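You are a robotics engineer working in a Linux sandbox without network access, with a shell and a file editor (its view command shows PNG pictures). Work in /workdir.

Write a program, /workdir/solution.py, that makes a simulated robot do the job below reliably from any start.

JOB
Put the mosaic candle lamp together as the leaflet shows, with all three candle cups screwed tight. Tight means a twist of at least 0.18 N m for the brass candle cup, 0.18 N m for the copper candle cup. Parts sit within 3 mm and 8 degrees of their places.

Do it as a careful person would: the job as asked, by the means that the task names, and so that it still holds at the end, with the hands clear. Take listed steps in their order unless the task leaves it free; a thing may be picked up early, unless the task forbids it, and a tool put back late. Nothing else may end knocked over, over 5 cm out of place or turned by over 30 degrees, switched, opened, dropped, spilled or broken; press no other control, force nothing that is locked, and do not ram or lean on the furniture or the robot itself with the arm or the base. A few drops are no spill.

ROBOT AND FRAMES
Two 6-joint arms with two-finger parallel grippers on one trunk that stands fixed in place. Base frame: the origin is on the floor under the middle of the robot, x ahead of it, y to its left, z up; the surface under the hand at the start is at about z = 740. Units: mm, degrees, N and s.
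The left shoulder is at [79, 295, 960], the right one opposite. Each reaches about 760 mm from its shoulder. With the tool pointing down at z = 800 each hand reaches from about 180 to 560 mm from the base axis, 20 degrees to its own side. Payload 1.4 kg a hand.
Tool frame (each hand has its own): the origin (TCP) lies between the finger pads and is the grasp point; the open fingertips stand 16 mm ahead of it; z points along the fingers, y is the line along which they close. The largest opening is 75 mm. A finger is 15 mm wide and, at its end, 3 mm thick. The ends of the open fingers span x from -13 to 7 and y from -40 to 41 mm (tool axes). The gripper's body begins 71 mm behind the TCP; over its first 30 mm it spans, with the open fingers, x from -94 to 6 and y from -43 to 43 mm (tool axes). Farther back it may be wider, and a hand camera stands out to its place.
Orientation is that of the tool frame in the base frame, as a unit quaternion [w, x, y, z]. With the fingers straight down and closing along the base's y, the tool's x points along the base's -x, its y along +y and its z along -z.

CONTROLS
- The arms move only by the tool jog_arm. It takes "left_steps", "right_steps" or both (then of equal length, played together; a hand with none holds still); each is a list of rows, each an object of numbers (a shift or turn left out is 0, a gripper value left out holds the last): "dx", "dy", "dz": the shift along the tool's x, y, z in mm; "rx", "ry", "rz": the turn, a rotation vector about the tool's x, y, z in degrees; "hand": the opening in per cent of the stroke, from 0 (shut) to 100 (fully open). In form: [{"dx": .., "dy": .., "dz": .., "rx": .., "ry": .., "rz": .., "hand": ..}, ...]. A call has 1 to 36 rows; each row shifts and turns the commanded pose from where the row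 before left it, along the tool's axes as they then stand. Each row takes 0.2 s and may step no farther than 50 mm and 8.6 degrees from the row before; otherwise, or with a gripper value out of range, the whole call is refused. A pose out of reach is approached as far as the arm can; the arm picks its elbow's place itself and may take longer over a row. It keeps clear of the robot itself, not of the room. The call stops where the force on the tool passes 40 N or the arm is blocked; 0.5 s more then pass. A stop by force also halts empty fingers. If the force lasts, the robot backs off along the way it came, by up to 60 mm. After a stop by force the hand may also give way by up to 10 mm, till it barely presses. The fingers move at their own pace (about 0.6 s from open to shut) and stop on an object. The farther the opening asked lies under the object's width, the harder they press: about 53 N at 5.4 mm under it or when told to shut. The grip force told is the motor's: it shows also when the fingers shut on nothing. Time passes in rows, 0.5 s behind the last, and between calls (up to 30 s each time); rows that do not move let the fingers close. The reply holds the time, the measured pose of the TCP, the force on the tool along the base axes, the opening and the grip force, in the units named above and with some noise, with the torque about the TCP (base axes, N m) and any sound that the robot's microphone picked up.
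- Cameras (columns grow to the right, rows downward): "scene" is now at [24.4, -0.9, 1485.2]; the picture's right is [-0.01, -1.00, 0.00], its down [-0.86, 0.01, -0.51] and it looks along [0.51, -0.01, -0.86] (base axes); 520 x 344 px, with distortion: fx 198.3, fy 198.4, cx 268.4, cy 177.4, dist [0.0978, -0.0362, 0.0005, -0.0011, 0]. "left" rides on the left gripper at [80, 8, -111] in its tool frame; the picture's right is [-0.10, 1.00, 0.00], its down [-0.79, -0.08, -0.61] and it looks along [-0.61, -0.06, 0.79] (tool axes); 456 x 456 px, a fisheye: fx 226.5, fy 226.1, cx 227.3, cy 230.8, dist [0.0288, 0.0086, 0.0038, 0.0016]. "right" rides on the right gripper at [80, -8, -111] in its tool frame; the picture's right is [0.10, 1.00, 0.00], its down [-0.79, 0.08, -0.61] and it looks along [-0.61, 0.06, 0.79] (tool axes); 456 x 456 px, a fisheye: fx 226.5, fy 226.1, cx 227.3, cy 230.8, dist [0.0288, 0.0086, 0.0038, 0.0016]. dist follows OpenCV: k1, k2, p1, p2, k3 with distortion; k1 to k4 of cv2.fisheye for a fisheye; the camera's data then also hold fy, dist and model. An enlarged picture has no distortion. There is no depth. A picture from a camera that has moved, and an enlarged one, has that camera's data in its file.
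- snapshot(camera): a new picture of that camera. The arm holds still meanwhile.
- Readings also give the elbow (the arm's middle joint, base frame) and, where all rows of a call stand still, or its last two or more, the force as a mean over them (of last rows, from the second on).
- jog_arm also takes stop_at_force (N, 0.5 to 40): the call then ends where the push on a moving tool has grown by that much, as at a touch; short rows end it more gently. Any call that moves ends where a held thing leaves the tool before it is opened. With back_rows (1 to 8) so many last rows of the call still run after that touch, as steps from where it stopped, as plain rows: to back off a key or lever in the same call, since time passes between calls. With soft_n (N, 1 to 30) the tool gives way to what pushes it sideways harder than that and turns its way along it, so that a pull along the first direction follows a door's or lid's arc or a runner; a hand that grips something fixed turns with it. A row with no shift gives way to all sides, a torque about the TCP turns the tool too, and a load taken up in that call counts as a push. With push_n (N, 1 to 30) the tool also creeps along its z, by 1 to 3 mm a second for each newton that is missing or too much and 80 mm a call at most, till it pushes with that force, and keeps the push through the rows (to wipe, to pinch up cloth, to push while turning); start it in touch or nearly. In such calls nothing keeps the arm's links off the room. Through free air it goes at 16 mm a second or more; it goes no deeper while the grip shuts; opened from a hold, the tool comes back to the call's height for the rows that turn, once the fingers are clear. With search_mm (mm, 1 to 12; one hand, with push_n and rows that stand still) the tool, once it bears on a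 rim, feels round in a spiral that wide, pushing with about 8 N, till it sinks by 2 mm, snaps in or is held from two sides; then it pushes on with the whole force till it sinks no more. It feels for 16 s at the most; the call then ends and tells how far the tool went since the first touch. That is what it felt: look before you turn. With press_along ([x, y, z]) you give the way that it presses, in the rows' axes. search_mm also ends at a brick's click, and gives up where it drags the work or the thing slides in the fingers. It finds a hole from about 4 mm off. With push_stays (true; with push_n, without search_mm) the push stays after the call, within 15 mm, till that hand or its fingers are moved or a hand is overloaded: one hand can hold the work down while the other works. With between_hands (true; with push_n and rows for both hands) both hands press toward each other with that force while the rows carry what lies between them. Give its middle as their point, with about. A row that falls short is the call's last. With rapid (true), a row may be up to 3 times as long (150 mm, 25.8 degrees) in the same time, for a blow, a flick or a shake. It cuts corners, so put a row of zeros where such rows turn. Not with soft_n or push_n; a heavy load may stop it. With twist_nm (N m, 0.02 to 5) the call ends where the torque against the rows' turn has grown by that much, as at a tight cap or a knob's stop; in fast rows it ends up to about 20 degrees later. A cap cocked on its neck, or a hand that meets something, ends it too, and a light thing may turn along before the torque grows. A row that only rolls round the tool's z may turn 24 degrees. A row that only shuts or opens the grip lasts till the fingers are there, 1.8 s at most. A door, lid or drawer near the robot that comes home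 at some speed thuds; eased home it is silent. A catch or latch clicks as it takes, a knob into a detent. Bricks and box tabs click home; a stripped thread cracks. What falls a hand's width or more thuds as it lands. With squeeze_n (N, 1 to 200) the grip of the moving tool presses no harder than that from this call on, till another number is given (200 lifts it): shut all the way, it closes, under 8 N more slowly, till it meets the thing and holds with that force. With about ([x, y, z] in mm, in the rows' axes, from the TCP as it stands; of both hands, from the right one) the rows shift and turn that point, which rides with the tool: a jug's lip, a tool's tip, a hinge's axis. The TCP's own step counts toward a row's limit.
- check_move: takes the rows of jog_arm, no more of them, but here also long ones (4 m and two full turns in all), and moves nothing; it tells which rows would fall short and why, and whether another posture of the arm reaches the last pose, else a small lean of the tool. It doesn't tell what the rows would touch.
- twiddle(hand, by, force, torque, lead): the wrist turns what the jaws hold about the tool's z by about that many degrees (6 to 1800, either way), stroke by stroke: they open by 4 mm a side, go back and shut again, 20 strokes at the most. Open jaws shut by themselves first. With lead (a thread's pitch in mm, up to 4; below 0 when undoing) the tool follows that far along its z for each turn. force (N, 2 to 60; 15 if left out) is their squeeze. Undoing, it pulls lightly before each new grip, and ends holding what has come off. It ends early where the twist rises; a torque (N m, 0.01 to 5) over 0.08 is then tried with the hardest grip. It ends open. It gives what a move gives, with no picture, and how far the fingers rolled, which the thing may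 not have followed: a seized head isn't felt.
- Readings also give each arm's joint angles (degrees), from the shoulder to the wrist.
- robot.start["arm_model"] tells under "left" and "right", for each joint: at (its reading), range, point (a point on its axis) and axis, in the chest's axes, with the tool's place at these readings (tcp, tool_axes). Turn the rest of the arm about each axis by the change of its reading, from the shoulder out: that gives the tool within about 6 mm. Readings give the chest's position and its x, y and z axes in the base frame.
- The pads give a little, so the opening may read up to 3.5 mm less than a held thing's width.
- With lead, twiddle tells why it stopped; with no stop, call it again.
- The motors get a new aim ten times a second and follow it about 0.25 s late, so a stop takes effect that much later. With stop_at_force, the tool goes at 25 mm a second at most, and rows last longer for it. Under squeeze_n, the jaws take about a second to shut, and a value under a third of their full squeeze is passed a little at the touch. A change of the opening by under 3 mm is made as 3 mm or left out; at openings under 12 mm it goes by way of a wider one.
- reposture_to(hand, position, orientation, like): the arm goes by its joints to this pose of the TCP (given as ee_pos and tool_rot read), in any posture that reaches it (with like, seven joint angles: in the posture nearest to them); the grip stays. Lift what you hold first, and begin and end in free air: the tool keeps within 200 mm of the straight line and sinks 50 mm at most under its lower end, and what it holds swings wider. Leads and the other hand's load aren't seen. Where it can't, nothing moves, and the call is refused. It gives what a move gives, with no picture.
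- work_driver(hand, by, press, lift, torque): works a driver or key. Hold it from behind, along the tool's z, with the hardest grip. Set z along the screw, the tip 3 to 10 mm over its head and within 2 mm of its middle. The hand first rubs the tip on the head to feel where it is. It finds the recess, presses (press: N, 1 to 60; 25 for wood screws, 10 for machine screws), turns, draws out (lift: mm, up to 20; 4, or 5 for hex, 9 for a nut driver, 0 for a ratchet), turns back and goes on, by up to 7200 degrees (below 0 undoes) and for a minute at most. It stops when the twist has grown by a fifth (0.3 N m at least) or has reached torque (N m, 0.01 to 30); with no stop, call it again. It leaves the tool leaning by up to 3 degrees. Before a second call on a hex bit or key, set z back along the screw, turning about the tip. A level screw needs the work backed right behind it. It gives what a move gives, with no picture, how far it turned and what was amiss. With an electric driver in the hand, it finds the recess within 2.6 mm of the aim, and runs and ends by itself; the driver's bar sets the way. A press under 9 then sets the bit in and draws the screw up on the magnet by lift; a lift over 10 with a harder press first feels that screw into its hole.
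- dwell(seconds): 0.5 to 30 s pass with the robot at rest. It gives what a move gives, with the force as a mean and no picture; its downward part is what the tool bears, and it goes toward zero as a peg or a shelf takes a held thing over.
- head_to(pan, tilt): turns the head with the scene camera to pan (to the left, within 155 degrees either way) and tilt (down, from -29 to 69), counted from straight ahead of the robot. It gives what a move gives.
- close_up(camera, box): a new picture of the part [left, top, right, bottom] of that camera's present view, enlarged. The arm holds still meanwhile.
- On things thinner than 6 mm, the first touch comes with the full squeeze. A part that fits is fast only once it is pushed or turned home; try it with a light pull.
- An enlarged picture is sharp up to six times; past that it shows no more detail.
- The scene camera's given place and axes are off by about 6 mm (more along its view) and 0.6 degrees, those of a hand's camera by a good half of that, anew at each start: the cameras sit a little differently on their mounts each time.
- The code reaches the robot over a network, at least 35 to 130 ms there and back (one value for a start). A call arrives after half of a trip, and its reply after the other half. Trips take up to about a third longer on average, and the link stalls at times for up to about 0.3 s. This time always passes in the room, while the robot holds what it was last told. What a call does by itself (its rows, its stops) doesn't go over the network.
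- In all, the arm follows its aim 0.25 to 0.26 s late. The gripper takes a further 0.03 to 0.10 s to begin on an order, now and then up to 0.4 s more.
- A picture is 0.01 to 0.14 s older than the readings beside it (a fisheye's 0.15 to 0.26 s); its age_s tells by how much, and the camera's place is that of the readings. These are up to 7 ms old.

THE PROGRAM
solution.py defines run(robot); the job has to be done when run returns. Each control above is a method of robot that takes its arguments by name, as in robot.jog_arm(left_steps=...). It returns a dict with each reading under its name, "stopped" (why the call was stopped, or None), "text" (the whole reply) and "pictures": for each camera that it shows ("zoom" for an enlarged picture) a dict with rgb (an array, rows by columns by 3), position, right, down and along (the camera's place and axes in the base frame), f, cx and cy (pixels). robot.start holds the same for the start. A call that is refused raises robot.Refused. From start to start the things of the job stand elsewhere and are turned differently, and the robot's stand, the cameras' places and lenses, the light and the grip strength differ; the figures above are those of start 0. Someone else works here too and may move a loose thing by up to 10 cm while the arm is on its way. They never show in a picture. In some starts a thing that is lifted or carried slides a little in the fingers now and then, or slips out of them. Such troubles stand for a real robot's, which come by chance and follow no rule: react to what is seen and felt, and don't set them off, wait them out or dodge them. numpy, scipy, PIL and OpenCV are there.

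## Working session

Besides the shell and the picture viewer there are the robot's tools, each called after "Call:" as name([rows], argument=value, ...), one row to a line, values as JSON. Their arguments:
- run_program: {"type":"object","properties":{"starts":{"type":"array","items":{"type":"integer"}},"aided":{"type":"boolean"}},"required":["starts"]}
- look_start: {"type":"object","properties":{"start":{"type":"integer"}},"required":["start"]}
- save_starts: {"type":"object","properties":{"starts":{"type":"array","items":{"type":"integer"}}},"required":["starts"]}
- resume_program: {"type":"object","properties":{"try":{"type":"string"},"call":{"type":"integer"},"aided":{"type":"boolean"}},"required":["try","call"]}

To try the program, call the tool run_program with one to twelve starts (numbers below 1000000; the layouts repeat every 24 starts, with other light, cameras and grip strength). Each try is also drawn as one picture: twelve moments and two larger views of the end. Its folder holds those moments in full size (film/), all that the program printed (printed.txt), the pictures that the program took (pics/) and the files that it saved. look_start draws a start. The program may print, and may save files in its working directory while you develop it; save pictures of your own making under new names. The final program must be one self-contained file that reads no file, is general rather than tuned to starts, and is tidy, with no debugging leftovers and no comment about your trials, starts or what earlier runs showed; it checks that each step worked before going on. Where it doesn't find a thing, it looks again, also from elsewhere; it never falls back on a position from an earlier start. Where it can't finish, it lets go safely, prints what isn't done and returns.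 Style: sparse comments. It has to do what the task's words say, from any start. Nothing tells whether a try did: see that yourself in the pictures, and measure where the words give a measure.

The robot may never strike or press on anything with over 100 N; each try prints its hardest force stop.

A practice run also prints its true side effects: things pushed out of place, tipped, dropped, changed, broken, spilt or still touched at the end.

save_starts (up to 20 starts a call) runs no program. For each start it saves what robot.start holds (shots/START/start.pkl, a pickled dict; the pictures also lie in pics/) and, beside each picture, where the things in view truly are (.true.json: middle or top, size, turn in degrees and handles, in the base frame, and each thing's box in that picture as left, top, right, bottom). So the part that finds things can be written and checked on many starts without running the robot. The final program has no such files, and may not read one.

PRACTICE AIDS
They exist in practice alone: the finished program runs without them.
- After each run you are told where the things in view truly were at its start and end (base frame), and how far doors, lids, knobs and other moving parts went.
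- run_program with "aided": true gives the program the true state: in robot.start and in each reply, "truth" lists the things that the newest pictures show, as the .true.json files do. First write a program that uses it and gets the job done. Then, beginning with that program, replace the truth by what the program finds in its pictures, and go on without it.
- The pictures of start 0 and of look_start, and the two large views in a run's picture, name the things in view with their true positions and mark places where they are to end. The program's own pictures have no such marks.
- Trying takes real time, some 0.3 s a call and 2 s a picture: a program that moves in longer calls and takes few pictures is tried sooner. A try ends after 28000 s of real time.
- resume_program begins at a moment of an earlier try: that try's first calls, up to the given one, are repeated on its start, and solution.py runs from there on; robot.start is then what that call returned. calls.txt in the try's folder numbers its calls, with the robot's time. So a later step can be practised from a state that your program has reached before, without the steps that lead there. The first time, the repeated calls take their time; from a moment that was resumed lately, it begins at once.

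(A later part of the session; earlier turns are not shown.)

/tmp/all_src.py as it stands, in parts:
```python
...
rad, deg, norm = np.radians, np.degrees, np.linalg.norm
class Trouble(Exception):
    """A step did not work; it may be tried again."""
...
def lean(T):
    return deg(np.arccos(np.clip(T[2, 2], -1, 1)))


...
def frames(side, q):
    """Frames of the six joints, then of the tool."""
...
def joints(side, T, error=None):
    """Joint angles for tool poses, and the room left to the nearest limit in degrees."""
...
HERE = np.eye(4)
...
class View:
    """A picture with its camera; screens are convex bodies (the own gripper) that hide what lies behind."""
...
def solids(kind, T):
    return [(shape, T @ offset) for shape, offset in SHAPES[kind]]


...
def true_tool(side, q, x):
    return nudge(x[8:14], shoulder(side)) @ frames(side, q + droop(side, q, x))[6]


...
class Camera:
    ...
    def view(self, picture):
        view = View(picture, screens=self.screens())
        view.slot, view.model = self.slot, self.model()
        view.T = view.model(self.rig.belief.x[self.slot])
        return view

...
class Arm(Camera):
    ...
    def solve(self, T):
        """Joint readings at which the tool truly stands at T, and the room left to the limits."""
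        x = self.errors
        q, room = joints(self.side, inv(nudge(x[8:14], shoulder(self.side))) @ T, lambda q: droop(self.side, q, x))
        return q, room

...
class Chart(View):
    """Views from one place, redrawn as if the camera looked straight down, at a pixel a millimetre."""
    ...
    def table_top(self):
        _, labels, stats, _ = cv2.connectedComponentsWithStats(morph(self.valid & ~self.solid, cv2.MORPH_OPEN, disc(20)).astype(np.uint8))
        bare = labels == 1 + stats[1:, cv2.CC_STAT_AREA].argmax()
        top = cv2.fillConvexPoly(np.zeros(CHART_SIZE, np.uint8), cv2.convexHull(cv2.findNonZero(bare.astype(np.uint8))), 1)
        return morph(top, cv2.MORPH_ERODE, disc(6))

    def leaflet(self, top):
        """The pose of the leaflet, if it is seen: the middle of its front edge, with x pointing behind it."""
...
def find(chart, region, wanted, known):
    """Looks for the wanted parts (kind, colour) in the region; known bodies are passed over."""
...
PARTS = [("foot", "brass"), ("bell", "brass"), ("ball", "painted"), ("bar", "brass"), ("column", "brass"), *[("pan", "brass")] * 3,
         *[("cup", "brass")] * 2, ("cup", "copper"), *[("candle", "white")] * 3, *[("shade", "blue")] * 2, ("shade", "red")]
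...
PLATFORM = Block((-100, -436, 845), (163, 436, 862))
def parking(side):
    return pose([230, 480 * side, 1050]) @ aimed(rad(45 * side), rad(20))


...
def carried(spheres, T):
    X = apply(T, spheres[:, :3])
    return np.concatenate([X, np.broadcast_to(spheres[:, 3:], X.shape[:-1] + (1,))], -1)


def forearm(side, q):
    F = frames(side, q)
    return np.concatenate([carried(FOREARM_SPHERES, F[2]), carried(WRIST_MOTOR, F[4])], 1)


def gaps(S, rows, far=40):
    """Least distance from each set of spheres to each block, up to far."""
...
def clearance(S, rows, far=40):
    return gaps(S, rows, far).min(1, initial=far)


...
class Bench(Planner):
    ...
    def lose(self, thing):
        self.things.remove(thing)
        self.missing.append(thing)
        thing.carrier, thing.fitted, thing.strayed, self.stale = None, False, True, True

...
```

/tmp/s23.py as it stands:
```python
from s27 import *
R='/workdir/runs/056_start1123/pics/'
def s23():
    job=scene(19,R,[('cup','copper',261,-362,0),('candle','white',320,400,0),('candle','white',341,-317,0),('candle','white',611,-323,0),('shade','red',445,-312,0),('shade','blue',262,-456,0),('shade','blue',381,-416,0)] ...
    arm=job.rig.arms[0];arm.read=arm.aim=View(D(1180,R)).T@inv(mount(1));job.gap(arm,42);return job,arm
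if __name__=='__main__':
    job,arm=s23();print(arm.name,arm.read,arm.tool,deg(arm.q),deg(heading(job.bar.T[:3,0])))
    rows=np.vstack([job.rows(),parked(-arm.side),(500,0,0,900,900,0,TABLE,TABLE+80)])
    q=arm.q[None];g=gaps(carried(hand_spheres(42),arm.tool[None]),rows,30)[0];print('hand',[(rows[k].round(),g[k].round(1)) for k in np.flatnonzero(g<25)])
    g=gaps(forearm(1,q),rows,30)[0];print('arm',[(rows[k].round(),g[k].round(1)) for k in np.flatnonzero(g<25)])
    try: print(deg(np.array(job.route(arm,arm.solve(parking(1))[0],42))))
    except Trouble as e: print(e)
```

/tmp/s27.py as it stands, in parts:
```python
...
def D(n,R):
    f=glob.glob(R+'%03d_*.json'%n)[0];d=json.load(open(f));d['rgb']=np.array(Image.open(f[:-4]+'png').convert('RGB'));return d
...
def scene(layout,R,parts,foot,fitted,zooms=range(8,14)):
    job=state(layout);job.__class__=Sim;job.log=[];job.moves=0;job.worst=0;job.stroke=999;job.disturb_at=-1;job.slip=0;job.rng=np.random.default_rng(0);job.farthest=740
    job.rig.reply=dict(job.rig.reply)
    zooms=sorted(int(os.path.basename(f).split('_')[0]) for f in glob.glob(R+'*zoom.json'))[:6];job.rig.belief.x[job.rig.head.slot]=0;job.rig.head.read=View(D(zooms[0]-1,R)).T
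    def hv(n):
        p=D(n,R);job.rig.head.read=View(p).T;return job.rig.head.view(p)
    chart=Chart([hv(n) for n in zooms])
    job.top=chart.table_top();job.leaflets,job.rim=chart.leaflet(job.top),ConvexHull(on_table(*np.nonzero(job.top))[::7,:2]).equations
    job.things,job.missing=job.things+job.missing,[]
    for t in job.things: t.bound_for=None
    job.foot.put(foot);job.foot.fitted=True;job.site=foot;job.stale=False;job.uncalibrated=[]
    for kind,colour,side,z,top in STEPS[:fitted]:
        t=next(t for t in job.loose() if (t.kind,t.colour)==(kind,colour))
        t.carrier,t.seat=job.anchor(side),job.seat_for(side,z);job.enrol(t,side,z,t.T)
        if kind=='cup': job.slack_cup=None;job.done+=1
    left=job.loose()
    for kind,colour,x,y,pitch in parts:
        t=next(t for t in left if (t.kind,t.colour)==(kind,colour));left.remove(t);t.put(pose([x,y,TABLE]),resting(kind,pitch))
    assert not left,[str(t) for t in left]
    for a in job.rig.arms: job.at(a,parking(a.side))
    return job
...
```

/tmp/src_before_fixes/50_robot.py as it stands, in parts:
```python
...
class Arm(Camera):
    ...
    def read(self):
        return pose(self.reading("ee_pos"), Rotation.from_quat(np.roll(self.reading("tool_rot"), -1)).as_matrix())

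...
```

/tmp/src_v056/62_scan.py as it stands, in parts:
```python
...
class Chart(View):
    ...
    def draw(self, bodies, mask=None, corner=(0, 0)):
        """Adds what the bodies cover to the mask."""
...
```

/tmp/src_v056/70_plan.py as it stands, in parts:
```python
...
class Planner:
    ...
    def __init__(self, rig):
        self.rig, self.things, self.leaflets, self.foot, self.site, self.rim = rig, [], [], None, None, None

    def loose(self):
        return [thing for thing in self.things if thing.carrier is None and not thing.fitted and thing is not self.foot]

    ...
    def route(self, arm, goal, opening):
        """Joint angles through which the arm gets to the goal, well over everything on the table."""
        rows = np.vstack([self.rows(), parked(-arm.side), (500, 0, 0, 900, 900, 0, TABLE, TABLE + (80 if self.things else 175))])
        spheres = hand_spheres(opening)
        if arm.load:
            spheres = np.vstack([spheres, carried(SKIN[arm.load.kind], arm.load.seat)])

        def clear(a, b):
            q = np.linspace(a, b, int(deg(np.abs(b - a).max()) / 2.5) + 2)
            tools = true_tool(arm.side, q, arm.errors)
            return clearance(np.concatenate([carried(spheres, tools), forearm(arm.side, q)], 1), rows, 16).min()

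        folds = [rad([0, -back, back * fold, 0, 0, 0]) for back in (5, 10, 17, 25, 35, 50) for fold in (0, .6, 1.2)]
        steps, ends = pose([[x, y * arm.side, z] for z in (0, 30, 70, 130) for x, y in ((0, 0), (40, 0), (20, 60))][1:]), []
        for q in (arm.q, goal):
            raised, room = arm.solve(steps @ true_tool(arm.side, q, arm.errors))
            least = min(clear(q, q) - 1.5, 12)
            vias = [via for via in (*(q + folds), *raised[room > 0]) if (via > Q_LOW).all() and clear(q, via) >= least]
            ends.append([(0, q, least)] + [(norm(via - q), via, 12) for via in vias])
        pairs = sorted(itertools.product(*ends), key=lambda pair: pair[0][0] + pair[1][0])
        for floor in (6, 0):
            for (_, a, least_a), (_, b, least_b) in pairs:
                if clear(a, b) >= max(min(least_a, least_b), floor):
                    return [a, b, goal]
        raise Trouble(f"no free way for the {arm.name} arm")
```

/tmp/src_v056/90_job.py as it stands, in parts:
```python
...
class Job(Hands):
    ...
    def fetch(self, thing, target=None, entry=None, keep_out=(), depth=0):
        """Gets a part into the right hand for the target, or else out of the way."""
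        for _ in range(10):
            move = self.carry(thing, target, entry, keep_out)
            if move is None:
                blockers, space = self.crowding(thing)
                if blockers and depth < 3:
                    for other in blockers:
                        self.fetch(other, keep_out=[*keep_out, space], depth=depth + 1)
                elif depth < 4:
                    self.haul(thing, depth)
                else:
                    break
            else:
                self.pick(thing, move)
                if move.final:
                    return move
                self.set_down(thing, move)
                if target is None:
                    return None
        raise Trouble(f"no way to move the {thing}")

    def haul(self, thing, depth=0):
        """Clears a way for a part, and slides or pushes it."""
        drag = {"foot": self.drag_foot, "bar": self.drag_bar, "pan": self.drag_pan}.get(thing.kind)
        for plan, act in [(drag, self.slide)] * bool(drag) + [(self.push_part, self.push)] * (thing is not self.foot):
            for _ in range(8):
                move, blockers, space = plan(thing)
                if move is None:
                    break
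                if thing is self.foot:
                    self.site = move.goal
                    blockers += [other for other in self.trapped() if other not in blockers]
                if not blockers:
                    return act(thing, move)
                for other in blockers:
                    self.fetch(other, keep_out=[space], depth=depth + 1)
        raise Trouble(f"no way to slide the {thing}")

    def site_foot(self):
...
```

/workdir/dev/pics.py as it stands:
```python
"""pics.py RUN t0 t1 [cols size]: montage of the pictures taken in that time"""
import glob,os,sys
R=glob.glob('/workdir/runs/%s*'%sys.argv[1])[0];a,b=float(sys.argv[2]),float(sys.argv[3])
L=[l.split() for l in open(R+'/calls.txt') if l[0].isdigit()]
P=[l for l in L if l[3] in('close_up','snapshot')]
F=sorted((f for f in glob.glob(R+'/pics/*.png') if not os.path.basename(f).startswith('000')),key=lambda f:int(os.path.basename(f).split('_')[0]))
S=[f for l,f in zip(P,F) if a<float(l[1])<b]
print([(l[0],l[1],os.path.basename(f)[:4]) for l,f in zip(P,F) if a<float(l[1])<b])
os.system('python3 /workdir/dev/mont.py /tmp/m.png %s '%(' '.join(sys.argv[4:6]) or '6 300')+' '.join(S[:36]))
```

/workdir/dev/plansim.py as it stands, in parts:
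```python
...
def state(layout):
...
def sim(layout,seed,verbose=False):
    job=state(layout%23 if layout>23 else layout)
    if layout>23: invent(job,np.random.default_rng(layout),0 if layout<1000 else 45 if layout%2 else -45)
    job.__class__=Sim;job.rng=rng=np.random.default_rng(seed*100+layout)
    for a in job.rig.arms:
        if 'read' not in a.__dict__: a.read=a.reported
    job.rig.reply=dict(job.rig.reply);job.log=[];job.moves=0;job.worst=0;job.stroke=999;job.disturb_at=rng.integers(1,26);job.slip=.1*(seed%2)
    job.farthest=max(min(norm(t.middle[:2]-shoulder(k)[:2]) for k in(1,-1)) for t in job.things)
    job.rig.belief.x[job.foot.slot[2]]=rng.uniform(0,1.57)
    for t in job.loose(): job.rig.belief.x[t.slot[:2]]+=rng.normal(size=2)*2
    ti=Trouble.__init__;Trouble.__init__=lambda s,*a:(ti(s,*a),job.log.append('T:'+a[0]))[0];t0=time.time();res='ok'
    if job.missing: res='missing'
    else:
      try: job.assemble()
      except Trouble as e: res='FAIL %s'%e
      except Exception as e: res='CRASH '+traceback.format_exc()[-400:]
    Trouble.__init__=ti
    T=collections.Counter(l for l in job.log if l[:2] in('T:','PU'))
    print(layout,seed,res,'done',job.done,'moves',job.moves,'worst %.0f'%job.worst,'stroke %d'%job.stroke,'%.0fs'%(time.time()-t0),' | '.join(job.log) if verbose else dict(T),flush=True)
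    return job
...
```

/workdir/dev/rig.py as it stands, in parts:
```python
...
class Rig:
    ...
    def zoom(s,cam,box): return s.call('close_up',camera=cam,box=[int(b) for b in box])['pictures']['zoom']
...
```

```bash
cd /tmp; cat > r27.py <<'E'
from s27 import *
R='/workdir/runs/056_start1127/pics/'
job=state(23);job.__class__=Job
job.missing=job.things+job.missing;job.things=[];job.top=None
for t in job.missing: t.carrier=None;t.fitted=False
job.rig.belief.x[job.rig.head.slot]=0
Z=sorted(int(os.path.basename(f).split('_')[0]) for f in glob.glob(R+'*zoom.json'))
def hv(n):
    p=D(n,R);job.rig.head.read=View(p).T;return job.rig.head.view(p)
for first in (7,45,67,343):
    chart=Chart([hv(n) for n in [z for z in Z if z>first][:6]])
    if job.top is None:
        job.top=chart.table_top();job.leaflets=chart.leaflet(job.top)
    print(first)
    for part,base,seat,sc in find(chart,job.top,[(k,c) for k,c in PARTS],[(PLATFORM,HERE)]+solids('leaflet',job.leaflets[0])): print('   ',part,base[:2,3].round(),round(lean(seat)),sc)
E
(timeout 200 python r27.py > r27.out 2>&1 &) ; cd /workdir; python dev/pics.py 056_start1127 0 165 8 200 | cut -c1-1500; sleep 20; cat /tmp/r27.out
```

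```text
[('5', '10.9', '007_'), ('6', '11.0', '008_'), ('7', '11.1', '009_'), ('8', '11.2', '010_'), ('9', '11.2', '011_'), ('10', '11.3', '012_'), ('11', '11.3', '013_'), ('13', '25.7', '016_'), ('15', '30.5', '018_'), ('16', '30.7', '019_'), ('17', '30.8', '021_'), ('19', '35.1', '023_'), ('22', '45.5', '027_'), ('23', '45.7', '028_'), ('24', '45.8', '029_'), ('26', '50.0', '032_'), ('28', '57.1', '035_'), ('30', '60.5', '037_'), ('32', '66.2', '040_'), ('36', '73.8', '045_'), ('37', '73.8', '046_'), ('38', '73.9', '047_'), ('39', '74.0', '048_'), ('40', '74.1', '049_'), ('41', '74.1', '050_'), ('42', '74.2', '051_'), ('44', '78.5', '053_'), ('46', '82.1', '056_'), ('47', '82.2', '057_'), ('49', '91.7', '060_'), ('50', '91.9', '061_'), ('55', '101.7', '067_'), ('56', '101.7', '068_'), ('57', '101.8', '069_'), ('58', '101.9', '070_'), ('59', '101.9', '071_'), ('60', '102.0', '072_'), ('61', '102.1', '073_'), ('63', '106.8', '075_'), ('64', '107.0', '076_'), ('66', '114.4', '079_'), ('67', '114.6', '080_'), ('69', '116.5', '082_'), ('71', '118.1', '084_'), ('77', '125.7', '091_'), ('79', '130.3', '094_'), ('80', '130.6', '095_'), ('82', '132.7', '097_'), ('95', '148.0', '112_'), ('99', '162.6', '118_'), ('100', '162.7', '119_')]
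```

View /tmp/m.png

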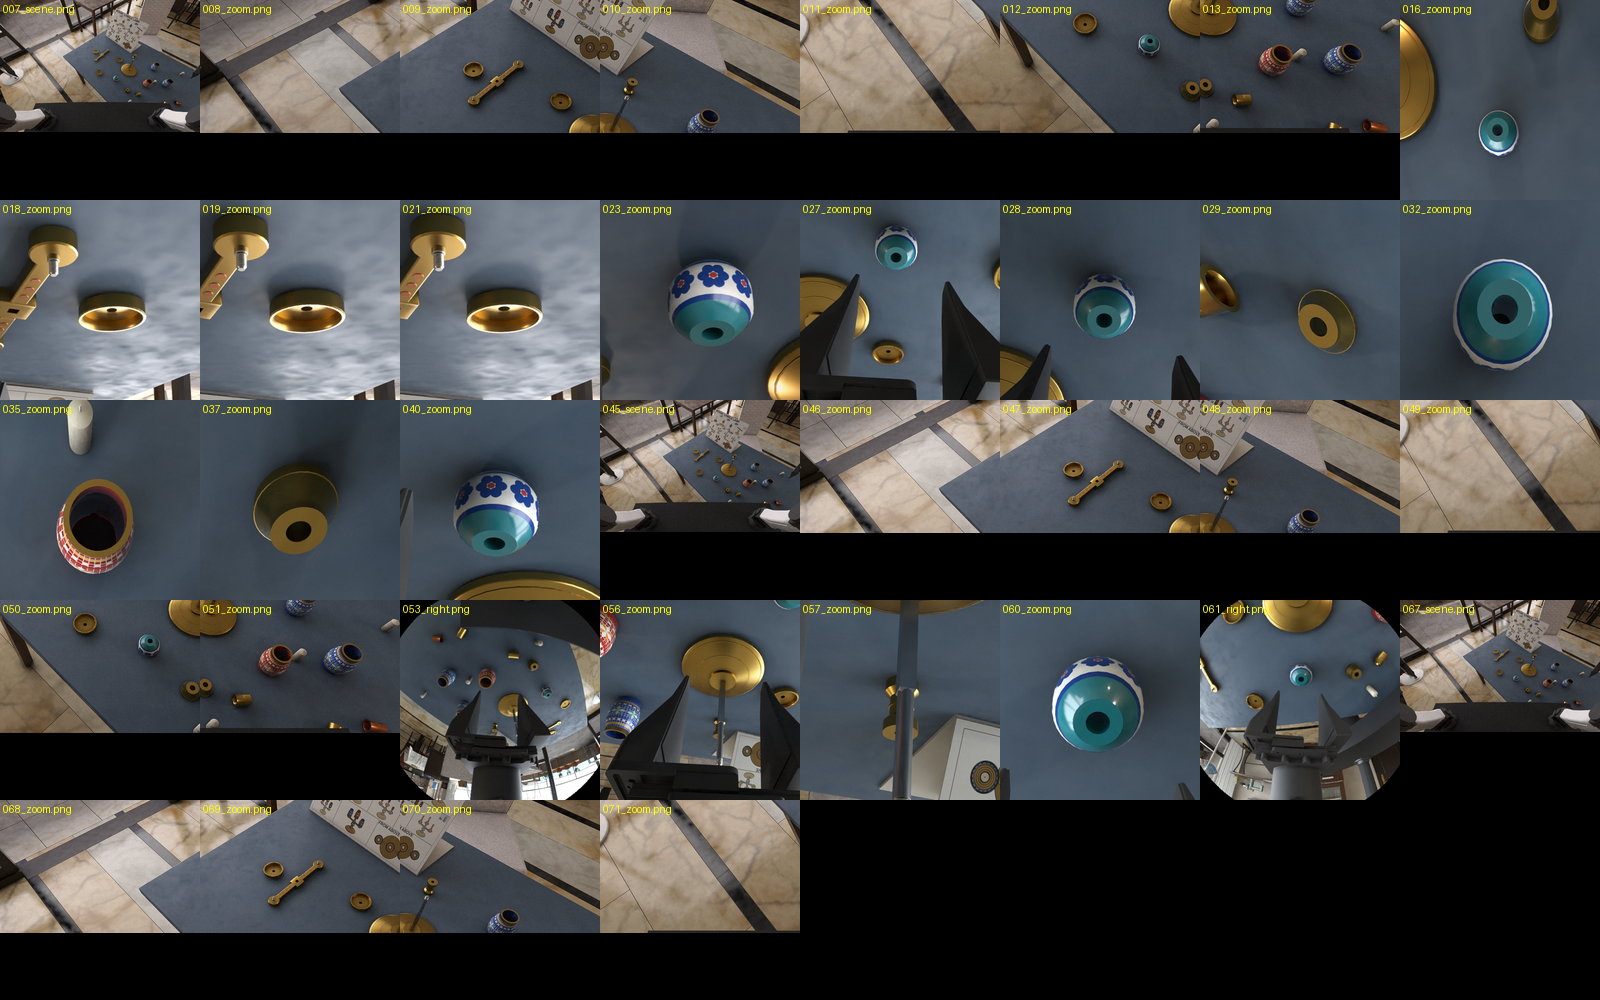

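```bash
cat /tmp/r27.out; cd /workdir; python dev/pics.py 056_start1127 360 600 8 200 >/dev/null; cat src/62_scan.py | sed -n 60,200p
```

```text
        solid = (a / .2 / dark) ** 2 + (b / .09 / dark) ** 2 + (light.clip(0) / .35) ** 2 > 1
        solid = morph(morph(solid & self.valid, cv2.MORPH_CLOSE, disc(2)), cv2.MORPH_OPEN, disc(2))
        _, labels, stats, _ = cv2.connectedComponentsWithStats((~solid).astype(np.uint8))
        self.solid = solid | (stats[:, cv2.CC_STAT_AREA] < 1500)[labels]

    def draw(self, bodies, mask=None, corner=(0, 0)):
        """Adds what the bodies cover to the mask."""
        mask = np.zeros(CHART_SIZE, np.uint8) if mask is None else mask
        for shape, T in bodies:
            for piece in shape.pieces:
                X = apply(T, piece)
                X[:, 2] = X[:, 2].clip(max=self.eye[2] - 15)
                cv2.fillConvexPoly(mask, cv2.convexHull(np.round((self.project(X) - corner) * 8).astype(np.int32)), 1, shift=3)
        return mask

    def table_top(self):
        _, labels, stats, _ = cv2.connectedComponentsWithStats(morph(self.valid & ~self.solid, cv2.MORPH_OPEN, disc(20)).astype(np.uint8))
        bare = labels == 1 + stats[1:, cv2.CC_STAT_AREA].argmax()
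        top = cv2.fillConvexPoly(np.zeros(CHART_SIZE, np.uint8), cv2.convexHull(cv2.findNonZero(bare.astype(np.uint8))), 1)
        return morph(top, cv2.MORPH_ERODE, disc(6))

    def leaflet(self, top):
        """The pose of the leaflet, if it is seen: the middle of its front edge, with x pointing behind it."""
        paper = self.solid & top & (np.abs(self.tint[..., :2] - [.3, .02]) < [.3, .09]).all(-1) & (self.tint[..., 2] > 0)
        paper = cv2.fillPoly(np.zeros(CHART_SIZE, np.uint8), contours(morph(paper, cv2.MORPH_CLOSE, disc(8))), 1)
        outlines = contours(morph(paper, cv2.MORPH_OPEN, disc(16)))
        if not outlines:
            return []
        X = on_table(*max(outlines, key=cv2.contourArea)[:, 0, ::-1].T)
        turn = max(spin(2, rad(np.arange(-60, 60.1, .5))), key=lambda turn: front_width(apply(inv(turn), X)))
        X = apply(inv(turn), X)
        y = X[X[:, 0] < X[:, 0].min() + 100, 1]
        return [turn @ pose([X[:, 0].min(), y.min() + 210 if y.mean() > 0 else y.max() - 210, TABLE])]


# Redness and greenness of the paints.
TINTS = {"brass": (1.1, .21), "copper": (1.1, -.05), "white": (.33, .02), "painted": (-.22, .15), "blue": (.1, -.02), "red": (.85, -.14)}
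# Angles at which a part can rest, the usual one first.
PITCHES = {"foot": (0,), "bar": (0,), "bell": (0, 114, 180), "ball": (0, 85), "column": (0, 90), "pan": (0, 180),
           "cup": (88, 0, 180), "candle": (0, 90), "shade": (0, 90, 180)}


@functools.cache
def resting(kind, pitch):
    T = spin(1, rad(pitch)) @ up(-HEIGHT[kind] / 2)
    return up(-min(apply(T @ offset, piece)[:, 2].min() for shape, offset in SHAPES[kind] for piece in shape.pieces)) @ T


def placements(chart, evidence, blob, kind, colour):
    """Ways in which a part could account for a blob, with their scores."""
    rows, columns = blob
    spot, out = on_table(rows.mean(), columns.mean()), []
    for rank, pitch in enumerate(PITCHES[kind]):
        seat = resting(kind, pitch)
        scale = 1 - (apply(seat, [0, 0, min(HEIGHT[kind] / 2, 12 if kind == "foot" else 99)])[2]) / chart.f
        start = pose([*(chart.eye + (spot - chart.eye) * scale)[:2], TABLE])
        for yaw in range(0, 180, 5 if kind == "bar" else 15 if pitch % 180 else 180):
            T = start @ spin(2, rad(yaw)) @ seat
            bodies = solids(kind, T)[:1 if kind == "foot" else None]
            U = chart.project(np.vstack([apply(P, box_corners(shape.low, shape.high)) for shape, P in bodies]).clip(max=chart.eye + [1e4, 1e4, -15]))
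            corner, size = U.min(0).astype(int) - 8, np.ptp(U, axis=0).astype(int) + 16
            if size.max() > 400:
                break
            shape = chart.draw(bodies, np.zeros(size[::-1], np.uint8), corner)
            if not len(rows) / (30 if len(rows) > 6000 else 8) < shape.sum() < 2.2 * len(rows):
                break
            ring = cv2.dilate(shape, disc(7)) - cv2.dilate(shape, disc(3))
            rx, ry = np.ptp(columns) // 2, np.ptp(rows) // 2
            window = np.ix_(np.arange(corner[1] - ry, corner[1] + size[1] + ry).clip(0, CHART_SIZE[0] - 1),
                            np.arange(corner[0] - rx, corner[0] + size[0] + rx).clip(0, CHART_SIZE[1] - 1))
            e, solid = evidence[window], (evidence[window] > 0).astype(np.float32)
            total = lambda image, mask: cv2.matchTemplate(image, mask.astype(np.float32), cv2.TM_CCORR)
            a, b = (total(chart.tint[..., k][window] * solid, shape) / (total(solid, shape) + 1) - TINTS[colour][k] for k in (0, 1))
            score = total(e, shape) / shape.sum() - total(solid, ring) / ring.sum() - (np.hypot(a / .3, b / .08) - 1).clip(0) / 2
            i, j = np.unravel_index(score.argmax(), score.shape)
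            if score[i, j] < -.1 and kind != "bar":
                break
            out.append((score[i, j] - .2 * (rank > 0), pose([(ry - i) * scale, (rx - j) * scale, 0]) @ T @ inv(seat), seat))
    return sorted(out, key=lambda each: -each[0])


def find(chart, region, wanted, known):
    """Looks for the wanted parts (kind, colour) in the region; known bodies are passed over."""
    wanted, known, found, rated = list(wanted), list(known), [], {}
    while wanted:
        open_ = region & chart.valid & ~morph(chart.draw(known), cv2.MORPH_DILATE, disc(3))
        evidence = np.where(chart.solid, 1, -1).astype(np.float32) * open_
        _, labels, stats, _ = cv2.connectedComponentsWithStats(morph(evidence > 0, cv2.MORPH_OPEN, disc(3)).astype(np.uint8))
        guesses = []
        for k in np.flatnonzero((stats[:, cv2.CC_STAT_AREA] > 200) & (stats[:, cv2.CC_STAT_AREA] < 60000)):
            key = tuple(stats[k])
            if key not in rated:
                blob = np.nonzero(labels == k)
                rated[key] = [guess for part in set(wanted) for guess in confirmed(chart, placements(chart, evidence, blob, *part), part, known)]
            guesses += [guess for guess in rated[key] if guess[1] in wanted]
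        score, part, base, seat = max(guesses, key=lambda guess: guess[0], default=(0,) * 4)
        if score < .9:
            break
        wanted.remove(part)
        found.append((part, base, seat, score))
        known += solids(part[0], base @ seat)
    return found


def confirmed(chart, guesses, part, known):
    """Scores the best placements by their edges too."""
    for score, base, seat in guesses[:2]:
        if score > .3:
            for turn in (0, np.pi) if abs(seat[2, 2]) < .9 else (0,):
                T = base @ spin(2, turn)
                fit = Fit([chart], solids(part[0], T @ seat), T[:3, 3], (2, 2, .01, 1e-4, 1e-4, .1), fixed=known)
                yield score + fit.match, part, fit.M @ T, seat


PARTS = [("foot", "brass"), ("bell", "brass"), ("ball", "painted"), ("bar", "brass"), ("column", "brass"), *[("pan", "brass")] * 3,
         *[("cup", "brass")] * 2, ("cup", "copper"), *[("candle", "white")] * 3, *[("shade", "blue")] * 2, ("shade", "red")]
```

View /tmp/m.png

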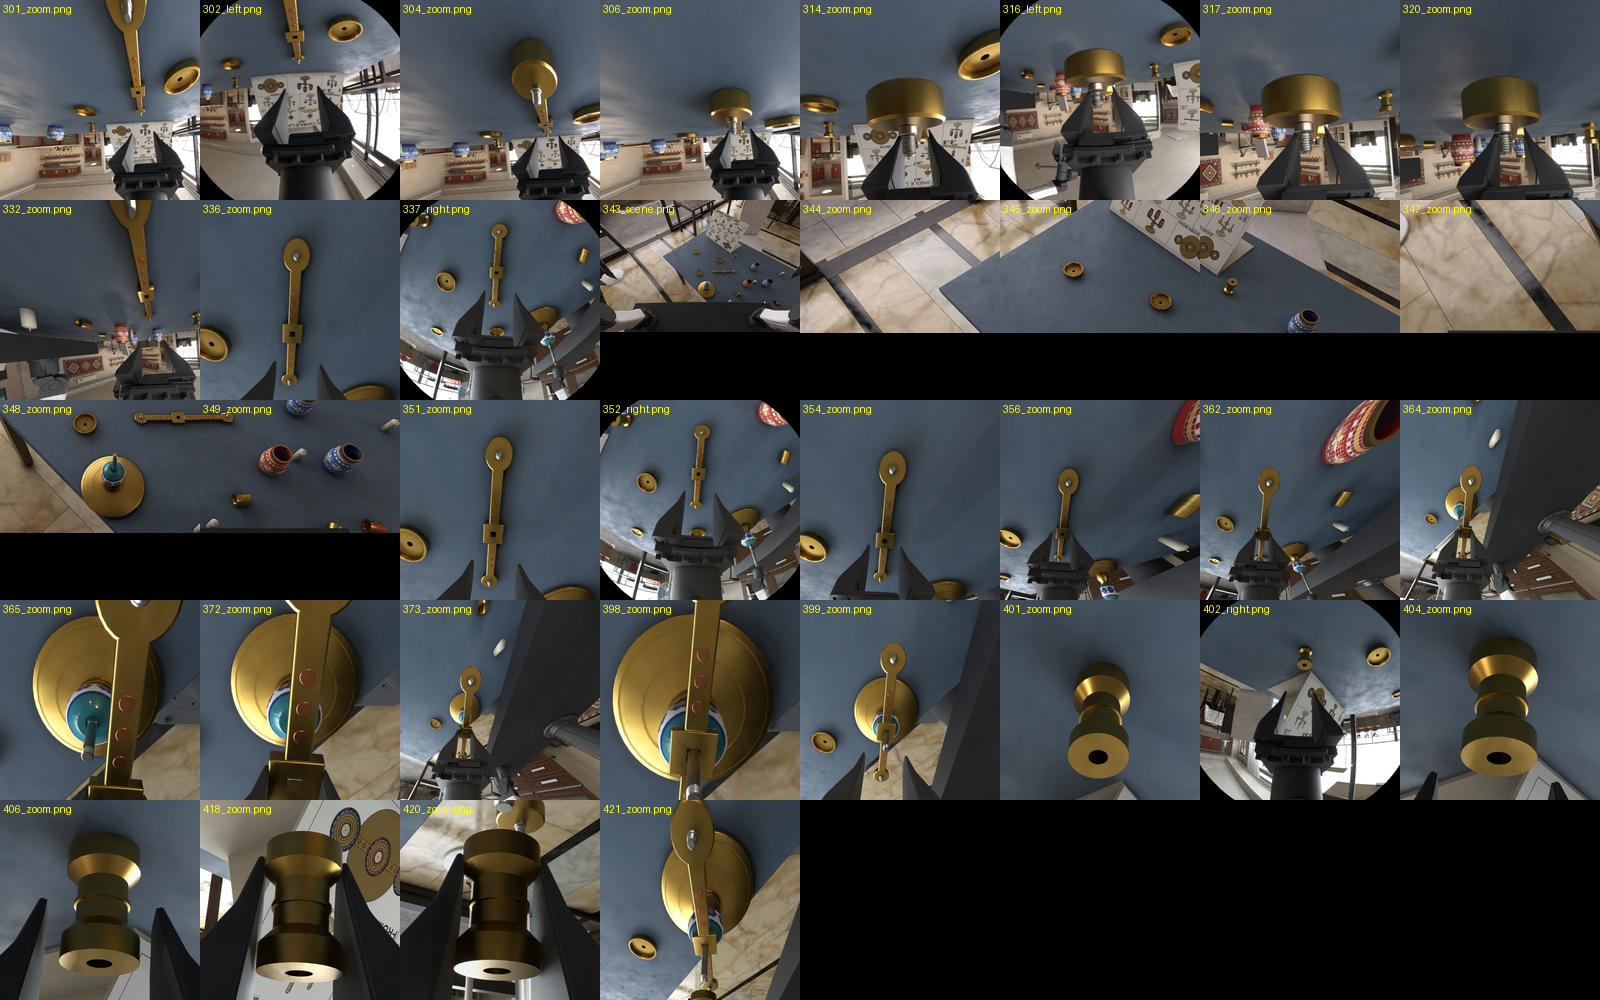

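```bash
sleep 5; cat /tmp/r27.out; ps aux | grep r27 | head -3
```

```text
7
    ('shade', 'red') [ 317. -375.] 0 1.8256921792413445
    ('column', 'brass') [ 627. -331.] 0 1.815761096687389
    ('pan', 'brass') [709.  83.] 0 1.8074391828467342
    ('pan', 'brass') [709.  83.] 0 1.8074391828467342
    ('pan', 'brass') [709.  83.] 0 1.8074391828467342
    ('ball', 'painted') [ 369. -117.] 0 1.795629565650297
    ('candle', 'white') [ 339. -449.] 0 1.7588122605363985
    ('bell', 'brass') [ 262. -205.] 0 1.7328536436007347
    ('shade', 'blue') [ 320. -536.] 0 1.7227341680895227
    ('shade', 'blue') [ 484. -489.] 0 1.719463259506609
    ('foot', 'brass') [ 473. -251.] 0 1.662534080612958
    ('bar', 'brass') [661.  12.] 0 1.6601979825344557
    ('candle', 'white') [ 421. -711.] 0 1.6509803921568627
    ('cup', 'brass') [ 230. -287.] 88 1.603425559947299
45
    ('shade', 'red') [ 317. -375.] 0 1.8267453840744436
    ('column', 'brass') [ 627. -331.] 0 1.8208929134451646
    ('pan', 'brass') [437.  39.] 0 1.813336804260798
    ('pan', 'brass') [709.  83.] 0 1.8018797013398804
    ('pan', 'brass') [709.  83.] 0 1.8018797013398804
    ('ball', 'painted') [ 369. -117.] 0 1.7954044378927625
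    ('candle', 'white') [ 339. -449.] 0 1.7931415507715756
    ('bell', 'brass') [ 262. -205.] 0 1.7411991783538745
    ('shade', 'blue') [ 320. -536.] 0 1.706333640978311
    ('shade', 'blue') [ 484. -489.] 0 1.65876272244968
    ('foot', 'brass') [ 473. -251.] 0 1.6526341376230718
    ('candle', 'white') [ 421. -711.] 0 1.637852867692916
    ('bar', 'brass') [661.  12.] 0 1.6203614209130341
    ('cup', 'brass') [ 230. -287.] 88 1.5985208663497095
67
    ('shade', 'red') [ 317. -375.] 0 1.826028695623754
    ('pan', 'brass') [ 589. -168.] 0 1.8198825029487073
    ('pan', 'brass') [437.  39.] 0 1.8127106301844047
    ('ball', 'painted') [ 369. -117.] 0 1.8021811574734197
    ('candle', 'white') [ 339. -449.] 0 1.7992201238626806
    ('column', 'brass') [ 627. -331.] 0 1.7903442261667248
    ('pan', 'brass') [709.  83.] 0 1.7668250170162303
    ('bell', 'brass') [ 262. -205.] 0 1.7520528551203398
    ('shade', 'blue') [ 320. -535.] 0 1.7236164368082658
    ('shade', 'blue') [ 484. -489.] 0 1.7128846323567575
    ('foot', 'brass') [ 473. -251.] 0 1.6609199615332009
    ('candle', 'white') [ 421. -711.] 0 1.6511699172827574
    ('bar', 'brass') [661.  12.] 0 1.6302006552541473
    ('cup', 'brass') [ 230. -287.] 88 1.6137879911045219
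343
    ('column', 'brass') [ 627. -331.] 0 1.8596679218414809
    ('shade', 'red') [ 317. -375.] 0 1.8267453840744436
    ('pan', 'brass') [437.  39.] 0 1.8120920947658092
    ('pan', 'brass') [ 589. -168.] 0 1.7950577382111526
    ('bar', 'brass') [ 453. -200.] 0 1.7663939039155248
    ('pan', 'brass') [709.  83.] 0 1.7639409046479608
    ('shade', 'blue') [ 320. -536.] 0 1.7393175690893883
    ('candle', 'white') [ 339. -449.] 0 1.7316952757101625
    ('shade', 'blue') [ 484. -489.] 0 1.7271778227874746
    ('candle', 'white') [ 421. -712.] 0 1.6378258458125345
    ('foot', 'brass') [276. -28.] 0 1.6249594532735054
    ('cup', 'brass') [ 231. -287.] 88 1.6050065876152833
agent    16868  0.0  0.0   4320  2672 ?        S    03:02   0:00 grep r27
```

```bash
cd /workdir; python - <<'E'
def sub(f,a,b):
    s=open(f).read();assert s.count(a)==1,(f,a,s.count(a));open(f,'w').write(s.replace(a,b))
sub('src/62_scan.py',"""        score, part, base, seat = max(guesses, key=lambda guess: guess[0], default=(0,) * 4)
""","""        unexplained = (guess for guess in sorted(guesses, key=lambda guess: -guess[0])
                       if open_[chart.draw(solids(guess[1][0], guess[2] @ guess[3])) > 0].mean() > .2)
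        score, part, base, seat = next(unexplained, (0,) * 4)
""")
sub('src/70_plan.py',"""        def clear(a, b):
            q = np.linspace(a, b, int(deg(np.abs(b - a).max()) / 2.5) + 2)
            tools = true_tool(arm.side, q, arm.errors)
            return clearance(np.concatenate([carried(spheres, tools), forearm(arm.side, q)], 1), rows, 16).min()
""","""        def margins(a, b):
            q = np.linspace(a, b, int(deg(np.abs(b - a).max()) / 2.5) + 2)
            tools = true_tool(arm.side, q, arm.errors)
            return gaps(np.concatenate([carried(spheres, tools), forearm(arm.side, q)], 1), rows, 16).min(0)

        def clear(a, b):
            return margins(a, b).min()
""")
sub('src/70_plan.py',"""                    return [a, b, goal]
        raise Trouble(f"no free way for the {arm.name} arm")""","""                    return [a, b, goal]
        need = np.minimum(np.minimum(margins(arm.q, arm.q), margins(goal, goal)) - 1.5, 10)
        return self.detour(arm, goal, lambda a, b: (margins(a, b) >= need).all())

    def detour(self, arm, goal, free):
        \"\"\"Grows trees of short joint moves from the arm's place and from the goal till a free move joins them.\"\"\"
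        trees = [[arm.q]], [[goal]]
        for k in range(1500):
            way = trees[k % 2][self.dice.integers(len(trees[k % 2]))]
            via = way[-1] + rad(self.dice.normal(0, (4, 10, 20)[k % 3], 6))
            q, room = joints(arm.side, frames(arm.side, via)[6])
            if room > 3 and np.allclose(q, via, atol=.01) and free(way[-1], via):
                trees[k % 2].append([*way, via])
                other = min(trees[1 - k % 2], key=lambda each: norm(each[-1] - via))
                if free(via, other[-1]):
                    return [*way, via, *other[::-1]][::-1 if k % 2 else 1]
        raise Trouble(f"no free way for the {arm.name} arm")""")
sub('src/70_plan.py',"""self.rig, self.things, self.leaflets, self.foot, self.site, self.rim = rig, [], [], None, None, None
""","""self.rig, self.things, self.leaflets, self.foot, self.site, self.rim = rig, [], [], None, None, None
        self.dice = np.random.default_rng(0)
""")
sub('src/90_job.py',"""        raise Trouble(f"no way to move the {thing}")
""","""        self.give_up(thing)
""")
sub('src/90_job.py',"""        raise Trouble(f"no way to slide the {thing}")
""","""        self.give_up(thing)

    def give_up(self, thing):
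        \"\"\"A part that cannot be got at may have been misjudged, so it is looked for anew.\"\"\"
        if thing in self.loose() and not thing.raised:
            self.lose(thing)
        raise Trouble(f"no way to move the {thing}")
""")
E
./build.sh final; cd /tmp; sed -i 's/job.rng=np.random.default_rng(0);/job.rng=np.random.default_rng(0);job.dice=np.random.default_rng(0);/' s27.py
cat >> s23.py <<'E'
    for k in range(6):
        t0=time.time()
        try:
            w=job.route(arm,arm.solve(parking(1))[0],42);print(len(w),round(time.time()-t0,1),[frames(1,q)[6][:3,3].round().tolist() for q in w])
        except Trouble as e: print(e,time.time()-t0)
E
sed -i 's/for first in (7,45,67,343)/for first in (7,45)/' r27.py
(timeout 100 python s23.py > s23.out 2>&1 & sleep 2; timeout 100 python r27.py > r27.out 2>&1; wait); cat s23.out r27.out
```

```text
  2385  15442 119880 solution.py
left [[   0.02    1.     -0.    258.65]
 [   0.57   -0.02   -0.82 -357.8 ]
 [  -0.82    0.02   -0.57  873.69]
 [   0.      0.      0.      1.  ]] [[  -0.01    1.      0.01  265.04]
 [   0.6     0.01   -0.8  -348.16]
 [  -0.8    -0.     -0.6   865.99]
 [   0.      0.      0.      1.  ]] [ 70.05  71.05  32.    23.53  73.48 -13.05] 117.99999999999999
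hand [(array([ 170., -420.,    0.,    0.,    0.,  130., 1020., 1400.]), np.float64(11.1))]
arm [(array([ 170., -420.,    0.,    0.,    0.,  130., 1020., 1400.]), np.float64(-0.3))]
[[ 70.05  71.05  32.    23.53  73.48 -13.05]
 [ 67.25  65.16  36.81  29.9   68.45 -17.78]
 [ 56.11  43.11  42.85  49.04  66.18  -9.41]
 [-31.     2.16  89.12  55.06  75.84 -13.29]
 [-32.    -1.97  88.48  57.4   81.2   -7.68]
 [-33.72  -4.75  93.21  60.05  82.95  -3.  ]
 [-46.76 -14.22 100.25  72.7   89.18  -3.41]]
7 0.4 [[259.0, -358.0, 874.0], [257.0, -354.0, 879.0], [275.0, -310.0, 878.0], [318.0, -295.0, 930.0], [282.0, 485.0, 1017.0], [219.0, 439.0, 1022.0], [225.0, 476.0, 1053.0]]
3 0.4 [[259.0, -358.0, 874.0], [259.0, 435.0, 1073.0], [225.0, 476.0, 1053.0]]
5 0.4 [[259.0, -358.0, 874.0], [332.0, -344.0, 915.0], [254.0, -270.0, 1295.0], [228.0, 476.0, 1069.0], [225.0, 476.0, 1053.0]]
4 0.4 [[259.0, -358.0, 874.0], [253.0, -362.0, 882.0], [235.0, 442.0, 1126.0], [225.0, 476.0, 1053.0]]
7 0.4 [[259.0, -358.0, 874.0], [342.0, -346.0, 913.0], [371.0, -324.0, 1221.0], [627.0, 276.0, 1205.0], [444.0, 468.0, 945.0], [440.0, 540.0, 1104.0], [225.0, 476.0, 1053.0]]
5 0.4 [[259.0, -358.0, 874.0], [255.0, -344.0, 883.0], [257.0, 473.0, 1101.0], [219.0, 485.0, 1011.0], [225.0, 476.0, 1053.0]]
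7
    ('shade', 'red') [ 317. -375.] 0 1.8256921792413445
    ('column', 'brass') [ 627. -331.] 0 1.815761096687389
    ('pan', 'brass') [709.  83.] 0 1.8074391828467342
    ('pan', 'brass') [437.  39.] 0 1.8033514323819309
    ('ball', 'painted') [ 369. -117.] 0 1.795629565650297
    ('pan', 'brass') [ 589. -168.] 0 1.7927344687571924
    ('candle', 'white') [ 339. -449.] 0 1.7588122605363985
    ('bell', 'brass') [ 262. -205.] 0 1.7328536436007347
    ('shade', 'blue') [ 320. -536.] 0 1.7227341680895227
    ('shade', 'blue') [ 484. -489.] 0 1.719463259506609
    ('foot', 'brass') [ 473. -251.] 0 1.662534080612958
    ('bar', 'brass') [661.  12.] 0 1.6601979825344557
    ('candle', 'white') [ 421. -711.] 0 1.6509803921568627
    ('cup', 'brass') [ 230. -287.] 88 1.603425559947299
45
    ('shade', 'red') [ 317. -375.] 0 1.8267453840744436
    ('column', 'brass') [ 627. -331.] 0 1.8208929134451646
    ('pan', 'brass') [437.  39.] 0 1.813336804260798
    ('pan', 'brass') [709.  83.] 0 1.8018797013398804
    ('pan', 'brass') [ 589. -168.] 0 1.795752355557029
    ('ball', 'painted') [ 369. -117.] 0 1.7954044378927625
    ('candle', 'white') [ 339. -449.] 0 1.7931415507715756
    ('bell', 'brass') [ 262. -205.] 0 1.7411991783538745
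    ('shade', 'blue') [ 320. -536.] 0 1.706333640978311
    ('shade', 'blue') [ 484. -489.] 0 1.65876272244968
    ('foot', 'brass') [ 473. -251.] 0 1.6526341376230718
    ('candle', 'white') [ 421. -711.] 0 1.637852867692916
    ('bar', 'brass') [661.  12.] 0 1.6203614209130341
    ('cup', 'brass') [ 230. -287.] 88 1.5985208663497095
```

```bash
cd /workdir; python - <<'E'
def sub(f,a,b):
    s=open(f).read();assert s.count(a)==1,(f,a,s.count(a));open(f,'w').write(s.replace(a,b))
sub('src/70_plan.py',"""        need = np.minimum(np.minimum(margins(arm.q, arm.q), margins(goal, goal)) - 1.5, 10)
""","""        need = np.minimum((margins(arm.q, arm.q) - 1.5).clip(-5), (margins(goal, goal) - 1.5).clip(0, 10))
""")
E
./build.sh final; python /tmp/unused.py; cd /tmp; cat > f2.py <<'E'
from s27 import *
for run in sys.argv[1:]:
    R='/workdir/runs/056_start%s/pics/'%run
    job=state(23);job.rig.belief.x[job.rig.head.slot]=0
    Z=sorted(int(os.path.basename(f).split('_')[0]) for f in glob.glob(R+'*zoom.json'))
    def hv(n):
        p=D(n,R);job.rig.head.read=View(p).T;return job.rig.head.view(p)
    chart=Chart([hv(n) for n in Z[:6]]);top=chart.table_top();L=chart.leaflet(top)
    F=find(chart,top,PARTS,[(PLATFORM,HERE)]+solids('leaflet',L[0]))
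    print(run,len(F),[(p[0],*b[:2,3].round().astype(int).tolist()) for p,b,s,sc in F],flush=True)
E
(timeout 60 python f2.py 1081 1116 > a.out 2>&1 & sleep 2; timeout 60 python f2.py 1123 > b.out 2>&1;  timeout 60 python s23.py 2>&1 | tail -6 | cut -c1-150; wait); cat a.out b.out
sed -i 's/job.__class__=Sim;job.rng=rng=/job.__class__=Sim;job.dice=np.random.default_rng(0);job.rng=rng=/' /workdir/dev/plansim.py
```

```text
  2385  15444 119895 solution.py
[]
edges {'eye'}
edges {'eye', 'step'}
7 0.4 [[259.0, -358.0, 874.0], [257.0, -354.0, 879.0], [275.0, -310.0, 878.0], [318.0, -295.0, 930.0], [282.0, 485.0, 1017.0], [219.0, 439.0, 1022.0],
3 0.4 [[259.0, -358.0, 874.0], [259.0, 435.0, 1073.0], [225.0, 476.0, 1053.0]]
5 0.4 [[259.0, -358.0, 874.0], [332.0, -344.0, 915.0], [254.0, -270.0, 1295.0], [228.0, 476.0, 1069.0], [225.0, 476.0, 1053.0]]
4 0.4 [[259.0, -358.0, 874.0], [253.0, -362.0, 882.0], [235.0, 442.0, 1126.0], [225.0, 476.0, 1053.0]]
7 0.4 [[259.0, -358.0, 874.0], [342.0, -346.0, 913.0], [371.0, -324.0, 1221.0], [627.0, 276.0, 1205.0], [444.0, 468.0, 945.0], [440.0, 540.0, 1104.0],
5 0.4 [[259.0, -358.0, 874.0], [255.0, -344.0, 883.0], [257.0, 473.0, 1101.0], [219.0, 485.0, 1011.0], [225.0, 476.0, 1053.0]]
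1081 17 [('shade', 566, -481), ('column', 522, -191), ('pan', 595, 210), ('candle', 496, -249), ('pan', 441, 151), ('ball', 381, 17), ('cup', 549, -315), ('pan', 560, 309), ('bell', 403, 371), ('cup', 507, -408), ('cup', 441, -304), ('shade', 351, -77), ('shade', 681, -366), ('candle', 681, 89), ('foot', 711, -196), ('candle', 506, -510), ('bar', 569, -3)]
1116 17 [('cup', 575, -351), ('shade', 713, -336), ('candle', 626, -125), ('candle', 421, -242), ('shade', 563, -480), ('ball', 464, 234), ('pan', 440, 386), ('pan', 477, 146), ('pan', 336, 179), ('bell', 311, -85), ('shade', 717, -175), ('foot', 467, -23), ('cup', 568, -202), ('candle', 294, -237), ('cup', 487, -159), ('column', 603, 32), ('bar', 656, 138)]
1123 17 [('shade', 448, -322), ('column', 402, 20), ('candle', 425, -50), ('candle', 616, -333), ('pan', 392, 313), ('candle', 381, -54), ('pan', 546, 10), ('pan', 441, 110), ('bell', 552, 350), ('ball', 480, 215), ('shade', 309, -24), ('cup', 687, -385), ('foot', 665, -182), ('shade', 523, -108), ('bar', 662, 194), ('cup', 406, -246), ('cup', 541, -329)]
```

```bash
cd /workdir; cp solution.py sol_v057.py; rm -rf /tmp/src_v057; cp -r src /tmp/src_v057; python -c "import ast;ast.parse(open('solution.py').read())"; grep -n "truth\|pickle\|open(" solution.py
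```

```text
(no output)
```

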